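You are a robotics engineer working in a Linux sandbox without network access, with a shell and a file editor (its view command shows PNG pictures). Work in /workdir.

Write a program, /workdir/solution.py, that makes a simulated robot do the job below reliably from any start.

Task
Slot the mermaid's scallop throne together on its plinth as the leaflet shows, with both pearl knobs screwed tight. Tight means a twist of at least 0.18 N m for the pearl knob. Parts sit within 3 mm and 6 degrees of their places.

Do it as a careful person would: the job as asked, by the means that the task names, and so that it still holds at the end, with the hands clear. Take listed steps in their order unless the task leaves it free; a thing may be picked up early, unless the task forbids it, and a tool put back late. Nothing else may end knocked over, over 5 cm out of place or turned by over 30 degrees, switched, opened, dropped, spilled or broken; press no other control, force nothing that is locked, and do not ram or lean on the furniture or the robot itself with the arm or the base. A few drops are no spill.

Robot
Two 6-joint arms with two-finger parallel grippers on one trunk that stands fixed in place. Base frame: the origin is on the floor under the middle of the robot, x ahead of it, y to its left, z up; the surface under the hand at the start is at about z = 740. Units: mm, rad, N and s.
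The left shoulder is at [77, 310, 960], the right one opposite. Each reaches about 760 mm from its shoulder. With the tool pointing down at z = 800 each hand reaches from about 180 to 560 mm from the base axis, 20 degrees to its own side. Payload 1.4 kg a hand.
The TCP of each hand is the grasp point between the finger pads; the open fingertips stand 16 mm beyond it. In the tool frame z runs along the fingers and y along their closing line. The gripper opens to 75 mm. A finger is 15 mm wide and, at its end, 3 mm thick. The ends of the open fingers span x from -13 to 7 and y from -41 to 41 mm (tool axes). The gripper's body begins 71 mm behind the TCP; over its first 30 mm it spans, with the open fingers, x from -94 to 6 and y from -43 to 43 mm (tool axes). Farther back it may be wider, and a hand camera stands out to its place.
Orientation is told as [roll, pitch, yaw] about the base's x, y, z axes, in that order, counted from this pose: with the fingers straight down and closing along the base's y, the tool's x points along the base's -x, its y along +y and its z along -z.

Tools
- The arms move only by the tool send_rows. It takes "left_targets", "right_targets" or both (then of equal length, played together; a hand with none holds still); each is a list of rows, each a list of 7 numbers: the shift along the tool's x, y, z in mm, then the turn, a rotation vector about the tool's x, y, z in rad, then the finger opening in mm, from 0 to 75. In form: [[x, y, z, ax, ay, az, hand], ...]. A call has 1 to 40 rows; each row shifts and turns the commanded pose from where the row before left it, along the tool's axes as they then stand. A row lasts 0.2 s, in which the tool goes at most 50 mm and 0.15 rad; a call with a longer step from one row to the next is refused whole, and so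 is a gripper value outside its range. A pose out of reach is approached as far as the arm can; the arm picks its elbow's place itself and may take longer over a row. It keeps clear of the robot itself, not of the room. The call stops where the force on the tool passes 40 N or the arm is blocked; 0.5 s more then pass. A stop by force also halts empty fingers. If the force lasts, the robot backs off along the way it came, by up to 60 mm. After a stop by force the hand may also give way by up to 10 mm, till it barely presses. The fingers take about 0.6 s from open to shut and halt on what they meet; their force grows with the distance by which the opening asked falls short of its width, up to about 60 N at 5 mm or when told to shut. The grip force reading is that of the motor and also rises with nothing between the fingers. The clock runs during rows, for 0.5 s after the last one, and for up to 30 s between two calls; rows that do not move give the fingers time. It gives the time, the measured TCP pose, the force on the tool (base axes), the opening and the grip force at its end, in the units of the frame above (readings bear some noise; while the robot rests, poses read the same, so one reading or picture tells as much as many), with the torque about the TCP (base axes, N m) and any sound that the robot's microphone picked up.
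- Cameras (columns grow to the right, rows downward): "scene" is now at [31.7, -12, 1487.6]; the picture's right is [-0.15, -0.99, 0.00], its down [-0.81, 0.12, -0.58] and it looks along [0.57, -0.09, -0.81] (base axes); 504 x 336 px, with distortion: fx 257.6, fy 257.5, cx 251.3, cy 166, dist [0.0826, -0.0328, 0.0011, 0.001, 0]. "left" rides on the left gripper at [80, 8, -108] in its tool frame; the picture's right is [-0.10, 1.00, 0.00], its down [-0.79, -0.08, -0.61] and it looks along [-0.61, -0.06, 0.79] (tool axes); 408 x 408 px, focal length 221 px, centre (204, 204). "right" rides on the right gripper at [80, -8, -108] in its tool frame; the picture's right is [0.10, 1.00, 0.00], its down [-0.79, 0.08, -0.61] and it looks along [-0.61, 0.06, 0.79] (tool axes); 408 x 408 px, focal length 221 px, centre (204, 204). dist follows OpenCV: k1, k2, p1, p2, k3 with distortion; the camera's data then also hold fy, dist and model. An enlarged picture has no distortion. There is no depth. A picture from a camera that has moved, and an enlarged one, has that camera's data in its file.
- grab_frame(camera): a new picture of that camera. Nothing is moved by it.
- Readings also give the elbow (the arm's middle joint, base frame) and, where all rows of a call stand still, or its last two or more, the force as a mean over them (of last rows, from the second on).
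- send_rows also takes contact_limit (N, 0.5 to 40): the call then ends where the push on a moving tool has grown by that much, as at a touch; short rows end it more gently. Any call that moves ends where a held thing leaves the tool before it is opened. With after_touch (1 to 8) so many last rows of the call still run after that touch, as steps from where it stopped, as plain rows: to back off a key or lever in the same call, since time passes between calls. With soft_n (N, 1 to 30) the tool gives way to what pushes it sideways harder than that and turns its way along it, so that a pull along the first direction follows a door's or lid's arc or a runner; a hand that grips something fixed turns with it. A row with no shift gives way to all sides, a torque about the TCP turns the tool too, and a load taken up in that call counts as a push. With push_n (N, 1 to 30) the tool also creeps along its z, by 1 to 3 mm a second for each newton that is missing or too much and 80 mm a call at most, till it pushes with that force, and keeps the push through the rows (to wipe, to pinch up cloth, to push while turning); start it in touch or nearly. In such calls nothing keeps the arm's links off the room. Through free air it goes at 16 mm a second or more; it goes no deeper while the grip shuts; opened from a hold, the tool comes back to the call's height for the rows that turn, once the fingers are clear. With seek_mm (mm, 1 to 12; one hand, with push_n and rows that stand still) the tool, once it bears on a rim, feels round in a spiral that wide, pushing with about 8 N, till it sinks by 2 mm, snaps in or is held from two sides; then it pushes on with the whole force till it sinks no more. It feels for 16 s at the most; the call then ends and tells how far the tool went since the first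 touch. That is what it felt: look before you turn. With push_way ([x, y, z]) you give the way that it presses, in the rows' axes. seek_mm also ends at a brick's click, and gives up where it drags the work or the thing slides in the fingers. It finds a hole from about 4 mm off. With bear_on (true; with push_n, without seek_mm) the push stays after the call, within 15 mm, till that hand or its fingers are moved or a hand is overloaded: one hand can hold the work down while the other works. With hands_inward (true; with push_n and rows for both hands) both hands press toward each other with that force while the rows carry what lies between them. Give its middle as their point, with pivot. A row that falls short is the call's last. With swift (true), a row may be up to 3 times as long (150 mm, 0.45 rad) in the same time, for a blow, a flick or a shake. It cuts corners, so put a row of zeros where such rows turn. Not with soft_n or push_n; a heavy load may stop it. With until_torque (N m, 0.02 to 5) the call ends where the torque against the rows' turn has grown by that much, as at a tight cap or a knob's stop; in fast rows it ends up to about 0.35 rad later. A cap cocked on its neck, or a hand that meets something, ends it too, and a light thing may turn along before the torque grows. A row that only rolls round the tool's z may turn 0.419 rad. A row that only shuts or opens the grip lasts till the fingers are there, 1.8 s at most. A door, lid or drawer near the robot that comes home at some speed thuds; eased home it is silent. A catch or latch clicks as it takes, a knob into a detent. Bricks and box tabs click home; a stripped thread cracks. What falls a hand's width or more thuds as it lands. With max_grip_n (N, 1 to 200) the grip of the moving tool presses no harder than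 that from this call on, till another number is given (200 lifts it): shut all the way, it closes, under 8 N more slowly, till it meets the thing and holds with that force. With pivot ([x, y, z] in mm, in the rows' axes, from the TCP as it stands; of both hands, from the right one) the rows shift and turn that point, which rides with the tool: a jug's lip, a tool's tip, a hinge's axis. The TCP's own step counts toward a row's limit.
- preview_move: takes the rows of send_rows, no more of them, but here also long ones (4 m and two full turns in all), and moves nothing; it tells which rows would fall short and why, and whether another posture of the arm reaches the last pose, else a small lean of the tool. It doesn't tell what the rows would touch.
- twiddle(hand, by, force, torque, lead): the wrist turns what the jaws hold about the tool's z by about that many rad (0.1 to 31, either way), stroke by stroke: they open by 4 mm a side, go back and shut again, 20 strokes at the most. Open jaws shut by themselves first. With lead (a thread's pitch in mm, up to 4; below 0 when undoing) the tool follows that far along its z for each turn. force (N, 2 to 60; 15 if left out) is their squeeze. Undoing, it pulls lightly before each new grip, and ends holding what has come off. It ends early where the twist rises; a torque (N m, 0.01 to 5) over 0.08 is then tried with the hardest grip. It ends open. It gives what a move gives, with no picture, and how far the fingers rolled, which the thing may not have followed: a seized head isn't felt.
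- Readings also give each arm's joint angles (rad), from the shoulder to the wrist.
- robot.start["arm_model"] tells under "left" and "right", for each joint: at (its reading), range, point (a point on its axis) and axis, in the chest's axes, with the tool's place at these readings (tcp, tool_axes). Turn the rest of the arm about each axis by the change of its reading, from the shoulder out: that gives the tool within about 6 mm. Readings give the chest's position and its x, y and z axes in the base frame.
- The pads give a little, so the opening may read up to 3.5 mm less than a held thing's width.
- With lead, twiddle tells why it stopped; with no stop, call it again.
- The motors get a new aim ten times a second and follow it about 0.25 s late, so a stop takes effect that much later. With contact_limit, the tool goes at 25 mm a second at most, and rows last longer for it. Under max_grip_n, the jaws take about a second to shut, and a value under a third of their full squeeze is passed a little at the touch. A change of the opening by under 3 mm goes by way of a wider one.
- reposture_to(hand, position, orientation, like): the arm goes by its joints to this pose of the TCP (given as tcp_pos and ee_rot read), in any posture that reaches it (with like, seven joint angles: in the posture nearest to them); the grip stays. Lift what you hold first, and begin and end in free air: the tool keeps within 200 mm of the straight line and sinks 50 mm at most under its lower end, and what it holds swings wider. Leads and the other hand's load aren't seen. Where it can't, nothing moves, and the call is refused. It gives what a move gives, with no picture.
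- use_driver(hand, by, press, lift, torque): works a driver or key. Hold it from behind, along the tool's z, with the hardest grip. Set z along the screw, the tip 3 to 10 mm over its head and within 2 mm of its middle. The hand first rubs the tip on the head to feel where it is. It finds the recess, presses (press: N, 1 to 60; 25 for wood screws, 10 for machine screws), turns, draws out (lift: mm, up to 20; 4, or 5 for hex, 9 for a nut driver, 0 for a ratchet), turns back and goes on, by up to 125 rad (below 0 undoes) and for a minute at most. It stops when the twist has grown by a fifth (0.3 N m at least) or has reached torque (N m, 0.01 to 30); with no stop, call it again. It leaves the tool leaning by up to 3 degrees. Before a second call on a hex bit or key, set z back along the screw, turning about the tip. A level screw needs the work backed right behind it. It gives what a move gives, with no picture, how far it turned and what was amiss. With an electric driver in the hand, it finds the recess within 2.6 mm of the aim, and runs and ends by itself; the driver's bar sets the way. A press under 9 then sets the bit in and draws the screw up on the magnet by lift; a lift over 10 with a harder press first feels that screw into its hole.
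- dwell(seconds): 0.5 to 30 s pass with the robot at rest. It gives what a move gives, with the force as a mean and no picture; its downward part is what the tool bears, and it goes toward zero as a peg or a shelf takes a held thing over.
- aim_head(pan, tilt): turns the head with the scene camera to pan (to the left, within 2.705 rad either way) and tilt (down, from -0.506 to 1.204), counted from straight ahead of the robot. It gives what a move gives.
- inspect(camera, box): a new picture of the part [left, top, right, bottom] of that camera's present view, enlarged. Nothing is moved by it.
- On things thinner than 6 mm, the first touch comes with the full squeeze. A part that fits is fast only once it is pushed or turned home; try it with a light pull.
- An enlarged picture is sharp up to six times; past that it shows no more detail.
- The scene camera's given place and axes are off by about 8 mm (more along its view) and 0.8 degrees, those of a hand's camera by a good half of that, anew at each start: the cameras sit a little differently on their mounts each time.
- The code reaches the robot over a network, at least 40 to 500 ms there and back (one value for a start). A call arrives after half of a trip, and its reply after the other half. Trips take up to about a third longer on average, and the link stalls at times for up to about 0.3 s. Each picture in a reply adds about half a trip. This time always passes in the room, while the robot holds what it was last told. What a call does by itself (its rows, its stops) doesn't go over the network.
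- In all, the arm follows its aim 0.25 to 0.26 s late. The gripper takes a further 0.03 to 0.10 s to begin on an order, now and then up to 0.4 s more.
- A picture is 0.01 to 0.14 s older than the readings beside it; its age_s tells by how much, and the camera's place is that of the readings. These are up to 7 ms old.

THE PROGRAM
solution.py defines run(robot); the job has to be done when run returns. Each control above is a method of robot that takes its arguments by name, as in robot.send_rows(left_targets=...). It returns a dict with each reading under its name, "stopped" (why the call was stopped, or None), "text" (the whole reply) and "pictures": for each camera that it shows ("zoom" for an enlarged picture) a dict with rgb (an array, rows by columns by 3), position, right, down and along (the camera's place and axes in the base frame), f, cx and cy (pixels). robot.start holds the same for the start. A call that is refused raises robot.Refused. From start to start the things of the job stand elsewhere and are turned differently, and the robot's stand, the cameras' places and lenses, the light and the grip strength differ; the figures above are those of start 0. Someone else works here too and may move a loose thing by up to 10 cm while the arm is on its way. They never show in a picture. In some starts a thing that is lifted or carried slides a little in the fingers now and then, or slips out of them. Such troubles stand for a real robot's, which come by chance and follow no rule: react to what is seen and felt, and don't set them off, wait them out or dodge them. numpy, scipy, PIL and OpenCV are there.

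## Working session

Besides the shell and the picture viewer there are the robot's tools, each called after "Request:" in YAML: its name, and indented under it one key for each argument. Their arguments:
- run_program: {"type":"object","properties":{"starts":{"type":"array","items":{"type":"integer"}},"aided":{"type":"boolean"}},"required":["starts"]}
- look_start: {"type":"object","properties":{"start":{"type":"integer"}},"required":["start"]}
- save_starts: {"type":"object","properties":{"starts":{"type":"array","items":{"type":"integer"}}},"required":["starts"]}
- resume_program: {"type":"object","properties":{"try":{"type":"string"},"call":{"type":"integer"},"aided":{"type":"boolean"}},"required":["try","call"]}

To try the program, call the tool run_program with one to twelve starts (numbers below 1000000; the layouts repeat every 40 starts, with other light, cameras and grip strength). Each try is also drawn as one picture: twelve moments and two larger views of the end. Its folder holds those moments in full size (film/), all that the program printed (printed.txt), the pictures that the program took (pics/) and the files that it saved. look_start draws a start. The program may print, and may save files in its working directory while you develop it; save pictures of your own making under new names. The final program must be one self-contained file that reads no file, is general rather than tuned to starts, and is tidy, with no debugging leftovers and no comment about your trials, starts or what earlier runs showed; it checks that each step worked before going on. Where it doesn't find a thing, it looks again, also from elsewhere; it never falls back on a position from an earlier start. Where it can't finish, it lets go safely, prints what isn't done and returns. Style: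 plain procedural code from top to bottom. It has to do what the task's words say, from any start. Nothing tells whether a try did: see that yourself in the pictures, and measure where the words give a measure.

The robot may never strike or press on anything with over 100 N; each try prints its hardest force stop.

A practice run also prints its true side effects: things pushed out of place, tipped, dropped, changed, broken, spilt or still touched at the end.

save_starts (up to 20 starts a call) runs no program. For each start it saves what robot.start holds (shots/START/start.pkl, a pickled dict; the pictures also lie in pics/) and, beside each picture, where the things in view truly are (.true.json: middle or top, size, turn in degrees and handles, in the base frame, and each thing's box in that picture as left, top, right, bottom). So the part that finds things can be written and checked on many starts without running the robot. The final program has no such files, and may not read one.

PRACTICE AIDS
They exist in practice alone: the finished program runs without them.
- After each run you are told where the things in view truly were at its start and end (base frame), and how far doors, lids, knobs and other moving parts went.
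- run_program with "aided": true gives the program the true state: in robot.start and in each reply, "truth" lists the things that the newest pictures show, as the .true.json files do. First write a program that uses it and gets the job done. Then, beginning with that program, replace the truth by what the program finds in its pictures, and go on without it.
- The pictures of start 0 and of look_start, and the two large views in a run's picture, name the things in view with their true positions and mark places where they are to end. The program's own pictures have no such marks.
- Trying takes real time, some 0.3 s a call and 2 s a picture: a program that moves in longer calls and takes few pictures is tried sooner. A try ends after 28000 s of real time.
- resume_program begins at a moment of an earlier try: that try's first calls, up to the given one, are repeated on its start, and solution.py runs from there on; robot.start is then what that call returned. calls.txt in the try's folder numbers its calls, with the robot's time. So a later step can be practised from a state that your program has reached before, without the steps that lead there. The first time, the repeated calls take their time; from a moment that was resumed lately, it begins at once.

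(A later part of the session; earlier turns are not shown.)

```bash
cd /workdir; cat src/c_vision.py src/d_arm.py src/e_world.py
```

```text
# ---------------------------------------------------------------- matching shapes to pictures
# A view is a picture with its camera's pose and lens. Blockers are the planes of solids that may hide an edge.

def make_view(rgb, pose, focal, cx, cy):
    image = cv2.GaussianBlur(rgb.astype(np.float32), (0, 0), .7)
    gain = 130 / max(40., float(np.percentile(image, 75)))
    return dict(image=image * gain, gain=gain, pose=pose, focal=focal, centre=np.array([cx, cy]) - .5)


def project(view, points):
    local = carry(inv(view['pose']), points)
    return local[:, :2] / np.maximum(local[:, 2:], 1.) * view['focal'] + view['centre'], local


def hidden(points, eye, blockers):
    """Tells for each point whether a solid lies between it and the eye."""
    blockers = [planes for planes in blockers if (planes @ np.r_[eye, 1]).max() > 0]
    if not blockers or not len(points):
        return np.zeros(len(points), bool)
    planes, starts = np.vstack(blockers), np.cumsum([0] + [len(planes) for planes in blockers[:-1]])
    height = points @ planes[:, :3].T + planes[:, 3] + .4
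    rise = (eye - points) @ planes[:, :3].T
    cross = -height / np.where(abs(rise) < 1e-9, 1e-9, rise)
    enter = np.maximum.reduceat(np.where(rise < 0, cross, 0), starts, 1)
    leave = np.minimum.reduceat(np.where(rise >= 0, cross, 1), starts, 1)
    return (enter.clip(0) < leave.clip(None, 1)).any(1)


def seen_edges(view, form, pose, blockers):
    """The edge points of a shape at a pose that the view can show."""
    eye = carry(inv(pose), view['pose'][:3, 3])
    edges = form['edges']
    sight = eye - edges[:, :3]
    first, second = (sight * edges[:, 6:9]).sum(1) > 0, (sight * edges[:, 9:12]).sum(1) > 0
    edges = edges[np.where(edges[:, 12] == OUTLINE, first ^ second, first | second)]
    edges = edges[~hidden(edges[:, :3], eye, form['planes'])]
    return edges[~hidden(carry(pose, edges[:, :3]), view['pose'][:3, 3], blockers)]


def edge_pixels(view, edges, pose):
    """Each edge point's pixel, its normal in the picture, its place before the camera, and whether it's in the frame."""
    pixels, local = project(view, carry(pose, edges[:, :3]))
    along = project(view, carry(pose, edges[:, :3] + .01 * edges[:, 3:6]))[0] - pixels
    normals = along[:, ::-1] * (1, -1) / (np.linalg.norm(along, axis=1)[:, None] + 1e-12)
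    inside = (pixels > 3).all(1) & (pixels < np.array(view['image'].shape[1::-1]) - 4).all(1) & (local[:, 2] > 20)
    return pixels, normals, local, inside


def edge_offsets(view, pixels, normals, kinds, reach):
    """How far along each normal the picture has a step of colour; infinite where it has none."""
    steps = np.arange(-reach - 1.5, reach + 1.51, .5)
    profile = 0
    for aside in (-1.5, 0, 1.5):
        at = (pixels + aside * normals[:, ::-1] * (1, -1))[:, None] + steps[:, None] * normals[:, None]
        profile = profile + cv2.remap(view['image'], at.astype(np.float32), None, cv2.INTER_LINEAR,
                                      borderMode=cv2.BORDER_REPLICATE) / 3
    change = profile[:, 2:] - profile[:, :-2]
    strength = np.where((kinds == RIM)[:, None] & (change.sum(2) > 0), 0, np.linalg.norm(change, axis=2))
    before, middle, after, steps = strength[:, :-2], strength[:, 1:-1], strength[:, 2:], steps[2:-2]
    merit = np.where((middle >= before) & (middle >= after) & (middle > 3),
                     np.sqrt(middle) * np.exp(-(steps / reach) ** 2), 0)
    best = np.arange(len(pixels)), merit.argmax(1)
    before, middle, after = before[best], middle[best], after[best]
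    offsets = steps[best[1]] + .25 * (before - after) / np.minimum(before - 2 * middle + after, -1e-6)
    return np.where(merit[best] > 0, offsets, np.inf)


def refine(views, edge_sets, pose, guess, spread, reaches=(4, 3, 2, 2, 1.5)):
    """Draws a pose onto the edges in the views, within spread (mm and degrees, own axes) of the guess.

    Returns the pose, the share of its edge points that each view bears out, and its remaining spread.
    """
    stiffness = 1 / (np.array(spread, float) * np.r_[1, 1, 1, np.radians((1, 1, 1))] + 1e-6) ** 2
    for reach in reaches:
        slopes, misses, scales, shares = [np.zeros((0, 6))], [[]], [[]], []
        for view, edges in zip(views, edge_sets):
            pixels, normals, local, inside = edge_pixels(view, edges, pose)
            if inside.sum() < 3:
                shares.append(0.)
                continue
            edges, pixels, normals, local = edges[inside], pixels[inside], normals[inside], local[inside]
            grain = max(1., view['focal'] / 600) ** .5
            miss = edge_offsets(view, pixels, normals, edges[:, 12], reach * grain)
            shares.append(np.exp(-(miss / grain) ** 2).mean())
            slope = np.c_[normals, -(normals * local[:, :2]).sum(1) / local[:, 2]] * (view['focal'] / local[:, 2:])
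            slope = slope @ view['pose'][:3, :3].T @ pose[:3, :3]
            found = np.isfinite(miss)
            slopes.append(np.c_[slope, np.cross(edges[:, :3], slope)][found])
            misses.append(miss[found])
            scales.append(np.full(found.sum(), reach * grain / 4))
        slopes, misses, scales = np.vstack(slopes), np.concatenate(misses), np.concatenate(scales)
        drift, step = to_step(inv(guess) @ pose), np.zeros(6)
        for widen in (3, 2, 1, 1):
            weights = .25 / (scales ** 2 + ((misses - slopes @ step) / widen) ** 2)
            normal = slopes.T @ (slopes * weights[:, None]) + np.diag(stiffness)
            step = np.linalg.solve(normal, slopes.T @ (weights * misses) - stiffness * drift)
        pose = pose @ from_step(step)
    return pose, np.array(shares), np.sqrt(np.diag(np.linalg.inv(normal))) * np.r_[1, 1, 1, np.degrees((1, 1, 1))]


def direction_maps(view, blur):
    """For twelve directions, how clearly each pixel lies near an edge that faces that way."""
    if blur in view:
        return view[blur]
    image = cv2.GaussianBlur(view['image'], (0, 0), .7)
    gx, gy = cv2.Sobel(image, -1, 1, 0) / 8, cv2.Sobel(image, -1, 0, 1) / 8
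    xx, xy, yy = (gx * gx).sum(2), (gx * gy).sum(2), (gy * gy).sum(2)
    size = np.sqrt(xx + yy)
    maps = np.array([((xx * np.cos(a) ** 2 + xy * np.sin(2 * a) + yy * np.sin(a) ** 2) / (size ** 2 + 1e-6)) ** 6
                     * size / (size + 4) for a in np.arange(12) * np.pi / 12], np.float32)
    view[blur] = np.array([cv2.GaussianBlur(layer, (0, 0), blur) for layer in maps - maps.mean(0)])
    return view[blur]


def sweep(view, trials, reach, stride, count):
    """Slides each trial (edge points, pose) over the picture by up to reach pixels; returns the best poses."""
    half = int(np.ceil(reach / stride))
    margin = 2 * half * stride
    maps = np.pad(direction_maps(view, max(1., .7 * stride)), ((0, 0), (margin, margin), (margin, margin)))
    windows = sliding_window_view(maps, (margin + 1, margin + 1), (1, 2))[..., ::stride, ::stride]
    peaks = []
    for edges, pose in trials:
        edges = edges[::len(edges) // 300 + 1]
        pixels, normals, local, _ = edge_pixels(view, edges, pose)
        corners = np.round(pixels).astype(int) + half * stride
        near = (corners >= 0).all(1) & (corners < windows.shape[2:0:-1]).all(1)
        if near.sum() < 5:
            continue
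        ways = np.round(np.arctan2(normals[near, 1], normals[near, 0]) * 12 / np.pi).astype(int) % 12
        votes = windows[ways, corners[near, 1], corners[near, 0]].sum(0) / len(edges)
        rows, columns = np.nonzero(votes == cv2.dilate(votes, np.ones((5, 5))))
        for k in np.argsort(-votes[rows, columns])[:count]:
            shift = np.array([columns[k] - half, rows[k] - half, 0]) * stride * np.median(local[near, 2]) / view['focal']
            peaks.append((votes[rows[k], columns[k]], frame(*view['pose'][:3, :3] @ shift) @ pose))
    best = []
    for _, pose in sorted(peaks, key=lambda peak: -peak[0]):
        if len(best) < count and all(np.any(np.array(gap(pose, other)) > (3, 3)) for other in best):
            best.append(pose)
    return best


def locate(views, form, guess, spread, blockers, reach=0., turns=(0,), depths=(0,)):
    """The pose of a shape near a guess, as refine gives it; the first view is searched reach mm round."""
    edge_sets = [seen_edges(view, form, guess, blocking) for view, blocking in zip(views, blockers)]
    starts = [guess]
    if reach and len(edge_sets[0]):
        view = views[0]
        middle = carry(guess, edge_sets[0][:, :3].mean(0))
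        sight = middle - view['pose'][:3, 3]
        distance = np.linalg.norm(sight)
        sight /= distance
        trials = [(edge_sets[0], frame(*middle) @ from_step(np.r_[sight * depth, sight * np.radians(turn)])
                   @ frame(*-middle) @ guess) for turn in turns for depth in depths]
        pixels = reach * view['focal'] / distance
        starts += sweep(view, trials, pixels, int(pixels // 25) + 1, 4)
    fits = [refine(views, edge_sets, start, guess, spread) for start in starts]
    return max(fits, key=lambda fit: fit[1] @ [len(edges) for edges in edge_sets])



def support(view, edges, poses):
    """How well the view bears out the edge points at each of many poses that differ little."""
    _, normals, _, inside = edge_pixels(view, edges, poses[len(poses) // 2])
    ways = np.round(np.arctan2(normals[inside, 1], normals[inside, 0]) * 12 / np.pi).astype(int) % 12
    local = (inv(view['pose']) @ poses)[:, :3] @ np.c_[edges[inside, :3], np.ones(inside.sum())].T
    x, y = np.round(local[:, :2] / local[:, 2:] * view['focal'] + view['centre'][:, None]).astype(int).transpose(1, 0, 2)
    maps = direction_maps(view, 1.5)
    return maps[ways, y.clip(0, maps.shape[1] - 1), x.clip(0, maps.shape[2] - 1)].sum(1)

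# ---------------------------------------------------------------- the arms' joints

SIDES = dict(left=-1, right=1)
LOWEST = np.array([-2.583, -1.536, .035, -1.536, .035, -2.059])
HIGHEST = np.array([3.019, 2.059, 3.054, 1.536, 3.107, 2.059])
STIFFNESS = np.array([80, 80, 80, 10, 10, 10])
UPPER_ARM, FOREARM = 264., np.hypot(245, 60)
FLANGE = frame(166.3, 0, -44, pitch=90)
DOWN = frame(pitch=180)


def shoulder(hand):
    return np.array([60., -300 * SIDES[hand], 960])


def links(hand, joints):
    """The poses of the six links and of the tool."""
    side, (a, b, c, d, e, f) = SIDES[hand], np.degrees(joints)
    poses = [frame(*shoulder(hand), yaw=side * a)]
    for step in (frame(20, pitch=b), frame(z=UPPER_ARM, pitch=c - 90), frame(245, 0, 60, pitch=d),
                 frame(74, yaw=side * (90 - e)), frame(roll=side * f), FLANGE):
        poses.append(poses[-1] @ step)
    return poses


def solve(hand, poses):
    """The joint angles for one or many poses of the tool, and how many mm the arm could still stretch."""
    side, wrist = SIDES[hand], poses @ inv(FLANGE)
    x, y, z = np.moveaxis(wrist[..., :3, 3] - shoulder(hand), -1, 0)
    pan = np.arctan2(y, x)
    ahead = np.cos(pan)[..., None] * wrist[..., 0, :3] + np.sin(pan)[..., None] * wrist[..., 1, :3]
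    aside = np.cos(pan)[..., None] * wrist[..., 1, :3] - np.sin(pan)[..., None] * wrist[..., 0, :3]
    pitch = np.arctan2(-wrist[..., 2, 0], ahead[..., 0])
    up = np.sin(pitch)[..., None] * ahead + np.cos(pitch)[..., None] * wrist[..., 2, :3]
    out, rise = np.hypot(x, y) - 20 - 74 * np.cos(pitch), z + 74 * np.sin(pitch)
    span = np.hypot(out, rise)
    bend = np.arccos(np.clip((span ** 2 - UPPER_ARM ** 2 - FOREARM ** 2) / (2 * UPPER_ARM * FOREARM), -1, 1))
    lift = np.arctan2(out, rise) - np.arctan2(FOREARM * np.sin(bend), UPPER_ARM + FOREARM * np.cos(bend))
    elbow = bend + np.arctan2(60, 245)
    joints = np.stack([side * pan, lift, elbow, pitch - lift - elbow + np.pi / 2,
                       np.pi / 2 - side * np.arcsin(aside[..., 0].clip(-1, 1)),
                       side * np.arctan2(up[..., 1], up[..., 2])], -1)
    return joints, UPPER_ARM + FOREARM - span


def leeway(hand, poses):
    """How far the poses are from the end of the arm's reach, in mm; a degree at a joint's limit counts 2 mm."""
    joints, slack = solve(hand, poses)
    return np.minimum(slack, 2 * np.degrees(np.minimum(joints - LOWEST, HIGHEST - joints).min(-1)))


def jacobian(hand, joints):
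    poses, side = links(hand, joints), SIDES[hand]
    axes = [pose[:3, k] * sign for pose, k, sign in zip(poses, (2, 1, 1, 1, 2, 0), (side, 1, 1, 1, -side, side))]
    return np.array([np.r_[np.cross(axis, poses[-1][:3, 3] - pose[:3, 3]), axis] for axis, pose in zip(axes, poses)]).T


def pointing(place, yaw=0., pitch=0.):
    """The tool's pose with the fingers down, raised forward by pitch and then turned by yaw."""
    return frame(*place, pitch=-pitch, yaw=yaw) @ DOWN


def nudged(pose, step):
    """A pose shifted, and turned about its own origin, in the base's axes."""
    return frame(*(pose[:3, 3] + step[:3])) @ from_step(np.r_[0, 0, 0, step[3:]]) @ frame(*-pose[:3, 3]) @ pose


def between(a, b):
    """The step that nudges pose a into pose b."""
    return np.r_[b[:3, 3] - a[:3, 3], to_step(b @ inv(a))[3:]]


# ---------------------------------------------------------------- what is known of the room
# Each thing has a kind of shape and a pose on its holder: another thing, a hand, or None for the room.

THINGS = {}
ARMS = {}
ROBOT = {}


class Trouble(Exception):
    """A step did not work."""


def read_pose(hand):
    reply = ROBOT['reply']
    return frame(*reply[hand + '_tcp_pos'], *np.degrees(reply[hand + '_ee_rot'])) @ DOWN


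def width(hand):
    return ROBOT['reply'][hand + '_gripper_width']


def error_likeness(a, b):
    """How the errors of the tool's pose in two postures go together."""
    (joints_a, jacobian_a), (joints_b, jacobian_b) = a, b
    near = np.exp(-((joints_a - joints_b) ** 2).sum() / 2)
    return (jacobian_a @ jacobian_b.T * (.03 ** 2 + .012 ** 2 * near)
            + np.diag([15, 15, 8, .01, .01, .02]) ** 2 + np.diag([5, 5, 3, .004, .004, .007]) ** 2 * near)


def arm_error(hand, pose):
    """The step from a pose as read to the true pose, learned from the hand camera's sightings."""
    sightings = ARMS[hand]['sightings']
    if not sightings:
        return np.zeros(6)
    joints = solve(hand, pose)[0]
    here = joints, jacobian(hand, joints)
    learned = np.hstack([error_likeness(here, posture) for posture, _ in sightings]) @ ARMS[hand]['weights']
    return learned + ARMS[hand]['rest'] * np.exp(-((joints - sightings[-1][0][0]) ** 2).sum() / .5)


def learn_error(hand, true_pose):
    arm, read = ARMS[hand], read_pose(hand)
    joints = solve(hand, read)[0]
    arm['sightings'] = [old for old in arm['sightings'] if abs(old[0][0] - joints).max() > .08][-24:]
    arm['sightings'].append(((joints, jacobian(hand, joints)), between(read, true_pose)))
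    postures, errors = zip(*arm['sightings'])
    noise = np.array([1.5, 1.5, 1, .005, .005, .006]) ** 2
    likeness = np.block([[error_likeness(a, b) for b in postures] for a in postures])
    arm['weights'] = np.linalg.solve(likeness + np.diag(np.tile(noise, len(errors))), np.concatenate(errors))
    arm['rest'] = noise * arm['weights'][-6:]


def tool_pose(hand):
    read = read_pose(hand)
    return nudged(read, arm_error(hand, read))


def as_read(hand, pose):
    """What the readings will say with the tool truly at this pose."""
    read = pose
    for _ in range(3):
        read = nudged(pose, -arm_error(hand, read))
    return read


def place(name):
    if name is None or name in SIDES:
        return tool_pose(name) if name else np.eye(4)
    return place(THINGS[name]['on']) @ THINGS[name]['pose']


def put(name, pose, on):
    THINGS[name].update(on=on, pose=inv(place(on)) @ pose)


def family(name):
    """A thing and all that rests on it."""
    return [name] + [member for other, thing in THINGS.items() if thing['on'] == name for member in family(other)]


def form_of(name):
    return SHAPES[THINGS[name]['kind']]


def joined(parts):
    """One shape from pairs of shape and pose."""
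    return dict(edges=np.vstack([moved_edges(pose, form['edges']) for form, pose in parts]),
                planes=[moved_planes(pose, planes) for form, pose in parts for planes in form['planes']],
                solids=[carry(pose, solid) for form, pose in parts for solid in form['solids']])


def whole(name):
    return joined([(form_of(member), inv(place(name)) @ place(member)) for member in family(name)])


def block(x0, x1, y0, y1, z0, z1):
    return layers(oblong((x0 + x1) / 2, (y0 + y1) / 2, x1 - x0, y1 - y0), z0, z1)


def wire(solids, step=8.):
    """A shape from solids alone, with points along their sides."""
    return shape([rounded(solid, step) for solid in solids], solids)


FINGER = wire([np.vstack([block(-7, 7, -.5, 3.5, 16, 16), block(-31, 7, -.5, 8.5, -12, -12)]),
               np.vstack([block(-31, 7, 0, 8.5, -12, -12), block(-72, 7, 1, 24, -49, -49), block(-95, 7, 2, 25, -66, -66)])])
PALM = wire([block(-95, 7, -47, 47, -105, -65), block(-85, -3, -40, 40, -250, -105), block(-10, 75, -14, 14, -135, -112),
             block(66, 102, -24, 24, -134, -96)], 12.)
FOREARM_SHAPE = wire([block(-40, 330, -45, 45, -40, 105)], 30.)
DECK = wire([block(-100, 175, -400, 400, 790, 855)], 20.)
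UPPER_ARM_SHAPE = wire([block(-45, 45, -45, 45, 0, 310)], 30.)


@lru_cache
def gripper(opening):
    mirror = np.diag([1., -1, 1, 1])
    return joined([(PALM, np.eye(4)), (FINGER, frame(y=opening / 2)), (FINGER, mirror @ frame(y=opening / 2))])


@lru_cache
def claw(opening):
    """The gripper as it may bump into things, with the gap between its fingers filled."""
    return joined([(PALM, np.eye(4)),
                   (wire([np.vstack([carry(frame(y=opening / 2), solid) * (1, side, 1) for side in (-1, 1)])
                          for solid in FINGER['solids']]), np.eye(4))])


def arm_parts(hand):
    poses = links(hand, solve(hand, read_pose(hand))[0])
    return [(gripper(round(width(hand))), tool_pose(hand)), (UPPER_ARM_SHAPE, poses[1]), (FOREARM_SHAPE, poses[2])]


def blockers(skip=()):
    """The planes of all known solids but those of the things to skip."""
    parts = [(form_of(name), place(name)) for name in THINGS if name not in skip]
    parts += arm_parts('left') + arm_parts('right') + [(DECK, np.eye(4))]
    return [moved_planes(pose, planes) for form, pose in parts for planes in form['planes']]


def obstacle(form, pose):
    points = carry(pose, np.vstack([form['edges'][::2, :3], *form['solids']]))
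    return points, [moved_planes(pose, planes) for planes in form['planes']], points.min(0), points.max(0)


def obstacles(skip=()):
    return [obstacle(DECK, np.eye(4))] + [obstacle(form_of(name), place(name)) for name in THINGS if name not in skip]


def outside(points, solids):
    return min((planes[:, :3] @ points.T + planes[:, 3:]).max(0).min() for planes in solids)


def clearance(form, pose, room, most=40.):
    """How far a shape at a pose is from the obstacles, up to most mm."""
    points, planes, low, high = obstacle(form, pose)
    for other_points, other_planes, other_low, other_high in room:
        if (other_low < high + most).all() and (other_high > low - most).all():
            most = min(most, outside(points, other_planes), outside(other_points, planes))
    return most


def over_table(form, pose):
    return carry(pose, np.vstack(form['solids']))[:, 2].min() - TABLE


def reach(hand, poses):
    """The arm's leeway at many true poses that lie near each other."""
    poses = np.array(poses)
    error = arm_error(hand, poses.reshape(-1, 4, 4)[poses.size // 32])
    read = from_step(np.r_[0, 0, 0, -error[3:]]) @ poses
    read[..., :3, 3] = poses[..., :3, 3] - error[:3]
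    return leeway(hand, read)
```

```bash
cd /workdir; cat src/f_survey.py src/g_motion.py src/h_sight.py
```

```text
# ---------------------------------------------------------------- finding the things with the head camera

BOARDS = ('plinth', 'seat', 'plate rack', 'rib rack')
MAP_FAR, MAP_LEFT, MAP_SCALE, MAP_SIZE = 780., 520., 1.5, (820, 440)
ON_TABLE = (30, 30, .001, .001, .001, 10)
NEAR_TABLE = (30, 30, 8, .8, .8, 10)
FREE = (30, 30, 30, 5, 5, 8)


def camera_pose(picture):
    pose = frame(*picture['position'])
    pose[:3, :3] = Rotation.from_matrix(np.c_[picture['right'], picture['down'], picture['along']]).as_matrix()
    return pose


def enlarged(camera, pose, lens, points, least):
    """A view by a camera at this pose of the part of its picture that holds the points."""
    size = np.array(lens['rgb'].shape[1::-1])
    pixels = project(dict(pose=pose, focal=lens['f'], centre=np.array([lens['cx'], lens['cy']])), points)[0].clip(0, size)
    half = size / 2 * np.clip((np.ptp(pixels, axis=0) / size).max(), least, .95)
    middle = ((pixels.min(0) + pixels.max(0)) / 2).clip(half, size - half)
    box = [int(round(value)) for value in (*(middle - half), *(middle + half))]
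    picture = ROBOT['controls'].inspect(camera=camera, box=box)['pictures']['zoom']
    return make_view(picture['rgb'], pose, picture['f'], picture['cx'], picture['cy'])


def head_view(points):
    return enlarged('scene', ROBOT['head'], ROBOT['lens'], points, 1 / 6)


def surround(name, margin):
    """The corners of a box round a thing and all that rests on it."""
    points = np.vstack(whole(name)['solids'])
    return carry(place(name), block(*np.c_[points.min(0) - margin, points.max(0) + margin].ravel()))


def table_map():
    """A view of the table from straight above the head, pieced together from enlarged pictures."""
    eye = ROBOT['head'][:3, 3]
    pose, focal = frame(*eye, roll=180, yaw=-90), (eye[2] - TABLE) / MAP_SCALE
    centre = np.array([MAP_LEFT - eye[1], MAP_FAR - eye[0]]) / MAP_SCALE
    image = np.zeros((*MAP_SIZE[::-1], 3), np.float32)
    for y in (-440, 280, -80):
        view = head_view(layers(oblong(430, y, 540, 420), TABLE))
        into, out_of = ([[f, 0, c[0]], [0, f, c[1]], [0, 0, 1]] for f, c in ((focal, centre), (view['focal'], view['centre'])))
        warp = into @ pose[:3, :3].T @ view['pose'][:3, :3] @ np.linalg.inv(out_of)
        cv2.warpPerspective(view['image'] / view['gain'], warp, MAP_SIZE, image, cv2.INTER_LINEAR, cv2.BORDER_TRANSPARENT)
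    return dict(image=image * (130 / float(np.percentile(image, 75))), pose=pose, focal=focal, centre=centre)


def map_point(chart, pixel, height):
    """The point at this height over the table that a pixel of the map shows."""
    ray = chart['pose'][:3, :3] @ np.r_[(np.array(pixel) - chart['centre']) / chart['focal'], 1]
    return chart['pose'][:3, 3] + ray * (TABLE + height - chart['pose'][2, 3]) / ray[2]


def covered(chart, names, margin=0):
    """The map's pixels that these things and the grippers hide."""
    mask = np.zeros(chart['image'].shape[:2], np.uint8)
    for form, pose in [(form_of(name), place(name)) for name in names] + [arm_parts(hand)[0] for hand in ARMS]:
        for solid in form['solids']:
            pixels, local = project(chart, carry(pose, solid))
            if local[:, 2].min() > 20:
                cv2.fillConvexPoly(mask, cv2.convexHull(pixels.round().astype(np.int32)), 1)
    return cv2.dilate(mask, np.ones((2 * margin + 1,) * 2)) > 0


def on_boards():
    return [member for name in BOARDS if THINGS[name]['on'] is None for member in family(name)]


def flat(pose):
    return frame(*pose[:2, 3], TABLE, yaw=heading(pose))


def bare_table(chart):
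    """The map's pixels that show bare table: the smooth stretch of one tint next to the boards."""
    image = cv2.GaussianBlur(chart['image'], (0, 0), 1) + 5
    boards = covered(chart, on_boards(), 2)
    beside = (cv2.dilate(boards.astype(np.uint8), np.ones((41, 41))) > 0) & ~boards
    tint, light = image / image.mean(2, keepdims=True), np.log(image.mean(2))
    slope = np.hypot(cv2.Sobel(light, -1, 1, 0), cv2.Sobel(light, -1, 0, 1)) / 8
    plain = (abs(tint - np.median(tint[beside], 0)).max(2) < .06) & (slope < .025) & ~boards
    plain = cv2.morphologyEx((plain & (light > np.median(light[beside]) - .6)).astype(np.uint8), cv2.MORPH_OPEN, np.ones((5, 5)))
    count, labels = cv2.connectedComponents(plain, connectivity=4)
    return np.isin(labels, 1 + np.nonzero(np.bincount(labels[beside], minlength=count)[1:] > 300)[0])


def board_on_map(chart, name):
    """The best match of a board's outline and holes anywhere on the map."""
    base, form = form_of(name), whole(name)
    turns = (0,) if name == 'seat' else (0, 180)
    trials = []
    for y in (-420, -80, 260):
        for yaw in range(0, 360 // len(turns), 5):
            pose = frame(430, y, TABLE, yaw=yaw)
            edges = seen_edges(chart, base, pose, [])
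            trials.append((edges[edges[:, 2] < 25], pose))
    fits = [locate([chart], form, flat(pose) @ frame(yaw=turn), NEAR_TABLE, [[]])
            for pose in sweep(chart, trials, 180, 3, 8) for turn in turns]
    fits = sorted(fits, key=lambda fit: -fit[1][0])[:4]
    fits = [locate([chart], form, flat(pose), NEAR_TABLE, [[]], 18, (-4, -2, 0, 2, 4))
            for pose, _, _ in fits]
    return max(fits, key=lambda fit: fit[1][0])


def cushion_on_map(chart):
    """The largest patch of deep red, if it's about the cushion's size."""
    red, green, blue = np.moveaxis(cv2.GaussianBlur(chart['image'], (0, 0), 1) + 3, 2, 0)
    mask = (red > 2.1 * green) & (blue > .85 * green) & (blue < .75 * red) & ~covered(chart, family('rib rack')[1:])
    patches = cv2.findContours(cv2.morphologyEx(mask.astype(np.uint8), cv2.MORPH_OPEN, np.ones((5, 5))),
                               cv2.RETR_EXTERNAL, cv2.CHAIN_APPROX_NONE)[0]
    patch = max(patches, key=cv2.contourArea, default=None)
    if patch is None or not 2800 < cv2.contourArea(patch) * MAP_SCALE ** 2 < 7000:
        return None
    moments = cv2.moments(patch)
    middle = map_point(chart, (moments['m10'] / moments['m00'], moments['m01'] / moments['m00']), 9)
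    yaw = -90 - np.degrees(np.arctan2(2 * moments['mu11'], moments['mu20'] - moments['mu02'])) / 2
    return frame(*middle[:2], TABLE, yaw=yaw)


def knobs_on_map(chart):
    """Pale domes of a knob's size that stand on the table and fall off to all sides, the clearest first."""
    image = cv2.GaussianBlur(chart['image'], (0, 0), 1) + 5
    light, tint = np.log(image.mean(2)), image / image.mean(2, keepdims=True)
    bare, boards = bare_table(chart), covered(chart, on_boards())
    coloured = abs(tint - np.median(tint[bare], 0)).max(2) > .12
    glow = cv2.GaussianBlur(light, (0, 0), 5) - cv2.GaussianBlur(light, (0, 0), 9)
    found = []
    for row, column in zip(*np.nonzero((glow == cv2.dilate(glow, np.ones((15, 15)))) & (glow > .005) & ~boards)):
        rings = np.array([ring(row, column, radius) for radius in (4, 7, 10, 12, 14, 22)]).round().astype(int)
        rings = tuple(rings.clip(0, np.array(bare.shape) - 1).transpose(2, 0, 1))
        fall = light[rings][0] - light[rings][2:5].min(0)
        beside = light[rings][5][bare[rings][5]]
        if (len(beside) > 3 and (bare | boards)[rings][5].mean() > .45 and (coloured & ~boards)[rings][:4].mean() < .08
                and light[rings][0].mean() > np.median(beside) - .06):
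            found.append((np.percentile(fall, 15), frame(*map_point(chart, (column, row), 16)[:2], TABLE)))
    return [pose for fall, pose in sorted(found, key=lambda knob: -knob[0]) if fall > .05]


def note_clutter(chart):
    """Notes the table's outline, the wall at its right, and whatever else stands on it to keep clear of."""
    known = covered(chart, THINGS, 8)
    free = cv2.morphologyEx((bare_table(chart) | known).astype(np.uint8), cv2.MORPH_CLOSE, np.ones((9, 9)))
    hull = cv2.convexHull(cv2.findNonZero(bare_table(chart).astype(np.uint8)))
    table = ConvexHull([map_point(chart, pixel, 0)[:2] for pixel in hull[:, 0]])
    lengths = np.linalg.norm(np.diff(table.points[table.simplices], axis=1)[:, 0], axis=1)
    x, y, offset = table.equations[(lengths * (table.equations[:, 1] < -.8)).argmax()]
    ROBOT['table'], SHAPES['wall'] = table.equations, wire([block(12, 200, -100, 900, 0, 700)], 100.)
    THINGS['wall'] = dict(kind='wall', on=None, pose=frame(z=TABLE, yaw=np.degrees(np.arctan2(y, x))) @ frame(-offset))
    inside = cv2.erode(cv2.fillConvexPoly(np.zeros_like(free), hull, 1), np.ones((13, 13)))
    rest = cv2.morphologyEx(inside & (1 - free), cv2.MORPH_OPEN, np.ones((11, 11)))
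    for number, patch in enumerate(cv2.findContours(rest, cv2.RETR_EXTERNAL, cv2.CHAIN_APPROX_SIMPLE)[0]):
        outline = [map_point(chart, pixel, 0)[:2] for pixel in cv2.approxPolyDP(cv2.convexHull(patch), 3, True)[:, 0]]
        if len(outline) > 2:
            tall = np.ptp(outline, axis=0)[1] > 250
            SHAPES[f'clutter {number}'] = wire([layers(outline, 0, 260 if tall else 35)], 15.)
            THINGS[f'clutter {number}'] = dict(kind=f'clutter {number}', on=None, pose=frame(z=TABLE))


def level_head():
    """Corrects the head camera's height and tilt, so that the boards that it has found lie flat on the table."""
    rows, misses = [], []
    for pose in map(place, BOARDS):
        rows += [np.r_[1, pose[0, 3] - 430, pose[1, 3]] / 1.5, (0, 125, 0), (0, 0, 125)]
        misses += [(pose[2, 3] - TABLE) / 1.5, -125 * pose[0, 2], -125 * pose[1, 2]]
    rise, slope_x, slope_y = np.linalg.lstsq(np.array(rows), misses, rcond=None)[0]
    correction = frame(430, 0, TABLE) @ from_step(np.r_[0, 0, -rise, -slope_y, slope_x, 0]) @ frame(-430, 0, -TABLE)
    ROBOT['head'] = correction @ ROBOT['head']
    for name in BOARDS:
        put(name, flat(correction @ place(name)), None)
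    return correction


# ---------------------------------------------------------------- moving the arms
# An arm's aim is the pose, as read, that it was last told to take.

UP = np.array([0, 0, 1.])


def act(control, **arguments):
    ROBOT['reply'] = getattr(ROBOT['controls'], control)(**arguments)
    return ROBOT['reply']


def line(a, b, stride, least=1):
    """Poses from a to b, at most stride mm apart."""
    step = between(a, b)
    count = max(least, int(max(np.linalg.norm(step[:3]) / stride, np.linalg.norm(step[3:]) / .1)) + 1)
    return [nudged(a, step * (k + 1) / count) for k in range(count)]


def play(hand, aims, **options):
    """Leads an arm's aim through these poses, one a row; tells whether it ran to the end."""
    arm = ARMS[hand]
    rows = [[*to_step(inv(a) @ b).tolist(), float(arm['opening'])] for a, b in zip([arm['aim']] + aims, aims)]
    for first in range(0, len(rows), 40):
        reply = act('send_rows', **{hand + '_targets': rows[first:first + 40]}, **options)
        if reply['stopped'] or 'out of reach' in reply['text']:
            arm['aim'] = read_pose(hand)
            return False
    arm['aim'] = aims[-1]
    return True


def grip(hand, opening, force=200):
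    ARMS[hand]['opening'] = opening
    play(hand, [ARMS[hand]['aim']] * 2, max_grip_n=force)


def lag(hand):
    """The step from the tool to its aim, which in free air is the joints' sag and friction."""
    return between(read_pose(hand), ARMS[hand]['aim'])


def glide(hand, pose, stride=15.):
    """Moves the tool straight to a true pose, with the lag that it has."""
    return play(hand, line(ARMS[hand]['aim'], nudged(as_read(hand, pose), lag(hand)), stride))


def shift(hand, step, stride=15.):
    """Moves the aim by a step in the base's axes."""
    aim = ARMS[hand]['aim']
    return play(hand, line(aim, nudged(aim, np.r_[step, np.zeros(6 - len(step))]), stride))


def settle(hand, pose, within=1.5, tries=3):
    """Makes up for the joints' sag and friction till the tool rests at a true pose."""
    for _ in range(tries):
        miss = between(tool_pose(hand), pose)
        if np.linalg.norm(miss * (1, 1, .6, 50, 50, 50)) < within:
            break
        shift(hand, .8 * miss)


def relax(hand):
    """Takes the load off the joints."""
    play(hand, line(ARMS[hand]['aim'], read_pose(hand), 15))


def pressing(hand, aim, force, point):
    """The aim that makes the soft joints press with this force (N) at a point, while the tool stays where it is."""
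    joints = solve(hand, aim)[0]
    wrench = np.r_[force, np.cross(point - aim[:3, 3], force)] / 1000
    return links(hand, joints + jacobian(hand, joints).T @ wrench / STIFFNESS)[-1]


def swing(hand, start, end, arc):
    """Poses by the joints from start to end, the shoulder raised by arc rad on the way."""
    a, b = solve(hand, np.array([start, end]))[0]
    count = 3
    while True:
        times = np.linspace(0, 1, count + 1)
        eased = times - .8 * np.sin(2 * np.pi * times) / (2 * np.pi)
        joints = a + np.outer(eased, b - a) + np.outer(np.sin(np.pi * times), arc * np.array([0, -1, -.3, .7, 0, 0]))
        poses = [start] + [links(hand, angles)[-1] for angles in joints[1:-1].clip(LOWEST + .02, HIGHEST - .02)] + [end]
        longest = (np.max([gap(*pair) for pair in zip(poses, poses[1:])], 0) / (48, 8.3)).max()
        if longest < 1:
            return poses[1:]
        count = int(count * longest) + 1


def outward(hand, point):
    ray = (point - shoulder(hand)) * (1, 1, 0)
    return ray / np.linalg.norm(ray)


def load(hand):
    """The shape of the gripper and what it holds."""
    return joined([(claw(round(max(width(hand), ARMS[hand]['opening']))), np.eye(4))]
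                  + [(form_of(name), THINGS[name]['pose']) for name in family(hand)[1:]])


def travel(hand, pose):
    """Takes the tool to a true pose by the shortest way that is clear."""
    if np.any(np.array(gap(read_pose(hand), ARMS[hand]['aim'])) > (10, 3)):
        ARMS[hand]['aim'] = read_pose(hand)
    form, room, ends = load(hand), obstacles(family(hand)), (ARMS[hand]['aim'], as_read(hand, pose))

    def room_at(aim):
        true = nudged(aim, arm_error(hand, aim))
        return min(clearance(form, true, room), over_table(form, true))

    exits = []
    for end in ends:
        least, across = min(room_at(end) - 2, 12), np.cross(outward(hand, end[:3, 3]), UP)
        ways = [(0, [], end)]
        for rise in (40, 80, 120):
            for lean in (0, .15, .3):
                top = nudged(end, np.r_[rise * UP, lean * across])
                way = line(end, top, 20)
                if leeway(hand, np.array(way)).min() > 5 and min(map(room_at, way)) > least:
                    ways.append((rise, way, top))
                    break
        exits.append(ways)
    best = None
    choices = sorted(product(*exits, (0, .15, .3, .5)), key=lambda choice: choice[0][0] + choice[1][0] + 400 * choice[2])
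    for (_, way_out, start), (_, way_in, end), arc in choices:
        middle, spare = swing(hand, start, end, arc), 0.
        floors = [(aim, room_at(aim) - 2) for aim in (start, end)]
        for aim in middle[:-1]:
            spare = min(spare, room_at(aim) - min(30, *[floor + .25 * gap(aim, near)[0] for near, floor in floors]))
            if best and spare <= best[0]:
                break
        else:
            best = spare, way_out + middle + way_in[-2::-1] + [ends[1]] * bool(way_in)
            if spare == 0:
                break
    if best[0] < -22 or leeway(hand, ends[1]) < 0:
        raise Trouble(f'the {hand} arm has no clear way')
    if not play(hand, best[1]):
        raise Trouble(f'the {hand} arm was stopped on its way')


def park(hand):
    """Takes an arm out of the way and out of the head camera's sight."""
    pose = pointing((260, -390 * SIDES[hand], 1130), 0, 35)
    if gap(tool_pose(hand), pose)[0] > 60:
        travel(hand, pose)


def other(hand):
    return 'left' if hand == 'right' else 'right'


# ---------------------------------------------------------------- looking with the hands' cameras

FINGER_OUTLINE = ((-43.3, 39.3, -29.5), (-29.4, 38.6, -12.8), (-17.3, 37.8, .7), (-5.2, 37.8, 14.5), (1.7, 37.7, 14.4),
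                  (5.5, 38.4, 15.8), (6, 40.6, 14.1), (5.7, 43, 1.8), (5.9, 45.3, -11.7), (6.3, 47.3, -17.7),
                  (6.3, 53.2, -31.5), (6.5, 60, -48.4))


def camera_mount(hand, picture):
    """Where a hand's camera sits on the tool, from its picture of the open fingers."""
    side = SIDES[hand]
    nominal = frame(79.6, -7.9 * side, -107.9, -37.75, 0, 90 - 5.6 * side)
    outlines = np.array(FINGER_OUTLINE[::-1]), np.array(FINGER_OUTLINE) * (1, -1, 1)
    edges = [edge(a, b, (1, 0, 0), (1, 0, 0), RIM, np.linalg.norm(a - b) / 4) for points in outlines
             for a, b in zip(points, points[1:])]
    view = make_view(picture['rgb'], nominal, picture['f'], picture['cx'], picture['cy'])
    pose, shares, _ = locate([view], dict(edges=np.vstack(edges), planes=[]), np.eye(4), (8, 8, 8, .5, .5, .5), [[]],
                             12, (0,), (-12, -6, 0, 6, 12))
    return inv(pose) @ nominal, shares[0]


def hand_view(hand, points, least=.3):
    return enlarged(hand, tool_pose(hand) @ ARMS[hand]['mount'], ARMS[hand]['lens'], points, least)


def spot(name, points):
    """Finds a board anew with the head camera, if enough of it shows; returns the view."""
    view, form, hiding = head_view(points), whole(name), blockers(family(name))
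    if edge_pixels(view, seen_edges(view, form, place(name), hiding), place(name))[3].sum() > 60:
        pose, shares, _ = locate([view], form, place(name), ON_TABLE, [hiding], 14, (-3, 0, 3))
        if shares[0] < .4:
            raise Trouble(f'the {name} is not where it was')
        put(name, flat(pose), None)
    return view


def sight(hand, names, points):
    """Finds boards with the hand's camera and learns from them where the hand truly is.

    Returns the view and whether it showed them.
    """
    view, anchor = hand_view(hand, points), place(names[0])
    form = joined([(whole(name), inv(anchor) @ place(name)) for name in names])
    hiding = [blockers([member for name in names for member in family(name)])]
    searches = [(14, (-3, 0, 3), (-6, 0, 6)), (50, (-8, -4, 0, 4, 8), (-25, -12, 0, 12, 25))]
    for search in searches[not ARMS[hand]['sightings']:]:
        pose = locate([view], form, anchor, FREE, hiding, *search)[0]
        pose, shares, spread = locate([view], form, pose, FREE, hiding)
        if shares[0] > .45 and spread[3:].max() < .8:
            view['pose'] = anchor @ inv(pose) @ view['pose']
            learn_error(hand, view['pose'] @ inv(ARMS[hand]['mount']))
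            return view, True
    return view, False


def study(hand, name, points):
    """The hand's and the head's view of a part of a board, which agree on where it is."""
    from_head = spot(name, points)
    from_hand, seen = sight(hand, [name], points)
    if not seen:
        raise Trouble(f'the {hand} camera does not find the {name}')
    return [from_hand, from_head]


def remeasure(name, views, spread, reach=5):
    """Measures how a thing lies on its holder; tells whether the views bear it out."""
    pose, shares, _ = locate(views, form_of(name), place(name), spread, [blockers([name])] * len(views), reach)
    if shares.max() > .4:
        put(name, pose, THINGS[name]['on'])
    return shares.max() > .4


# The ways in which a thing may slide between the pads, in the tool's axes; a ball shows only the first of them.
SLIDES = np.array([frame(x, 0, z, pitch=pitch) for x, z, pitch in product(range(-8, 9), range(-8, 9), range(-12, 13))])
BALL_SLIDES = np.array([frame(x) for x in range(-8, 9)])


def in_hand(hand, name, views):
    """Measures how a thing lies in the fingers; returns the share of its edges that each view bears out."""
    tool, hiding = tool_pose(hand), blockers([name])
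    slides, free = (BALL_SLIDES, np.array([1, 1, .02, .01, .01, .01])) if name in KNOBS else (SLIDES, np.ones(6))
    form = joined([(form_of(name), THINGS[name]['pose'])])
    edge_sets = [seen_edges(view, form, tool, hiding) for view in views]
    counts = [len(edges) for edges in edge_sets]
    votes = sum(support(view, edges, tool @ slides) for view, edges in zip(views, edge_sets))
    pose, shares, _ = refine(views, edge_sets, tool, tool, free * (.7, .5, .7, .5, .7, .5))
    slid = tool @ slides[votes.argmax()]
    moved, moved_shares, _ = refine(views, edge_sets, slid, slid, free * (1.5, .5, 1.5, .5, 1.5, .5))
    if (moved_shares - shares) @ counts > .03 * sum(counts):
        pose, shares = moved, moved_shares
    put(name, pose @ THINGS[name]['pose'], hand)
    return shares
```

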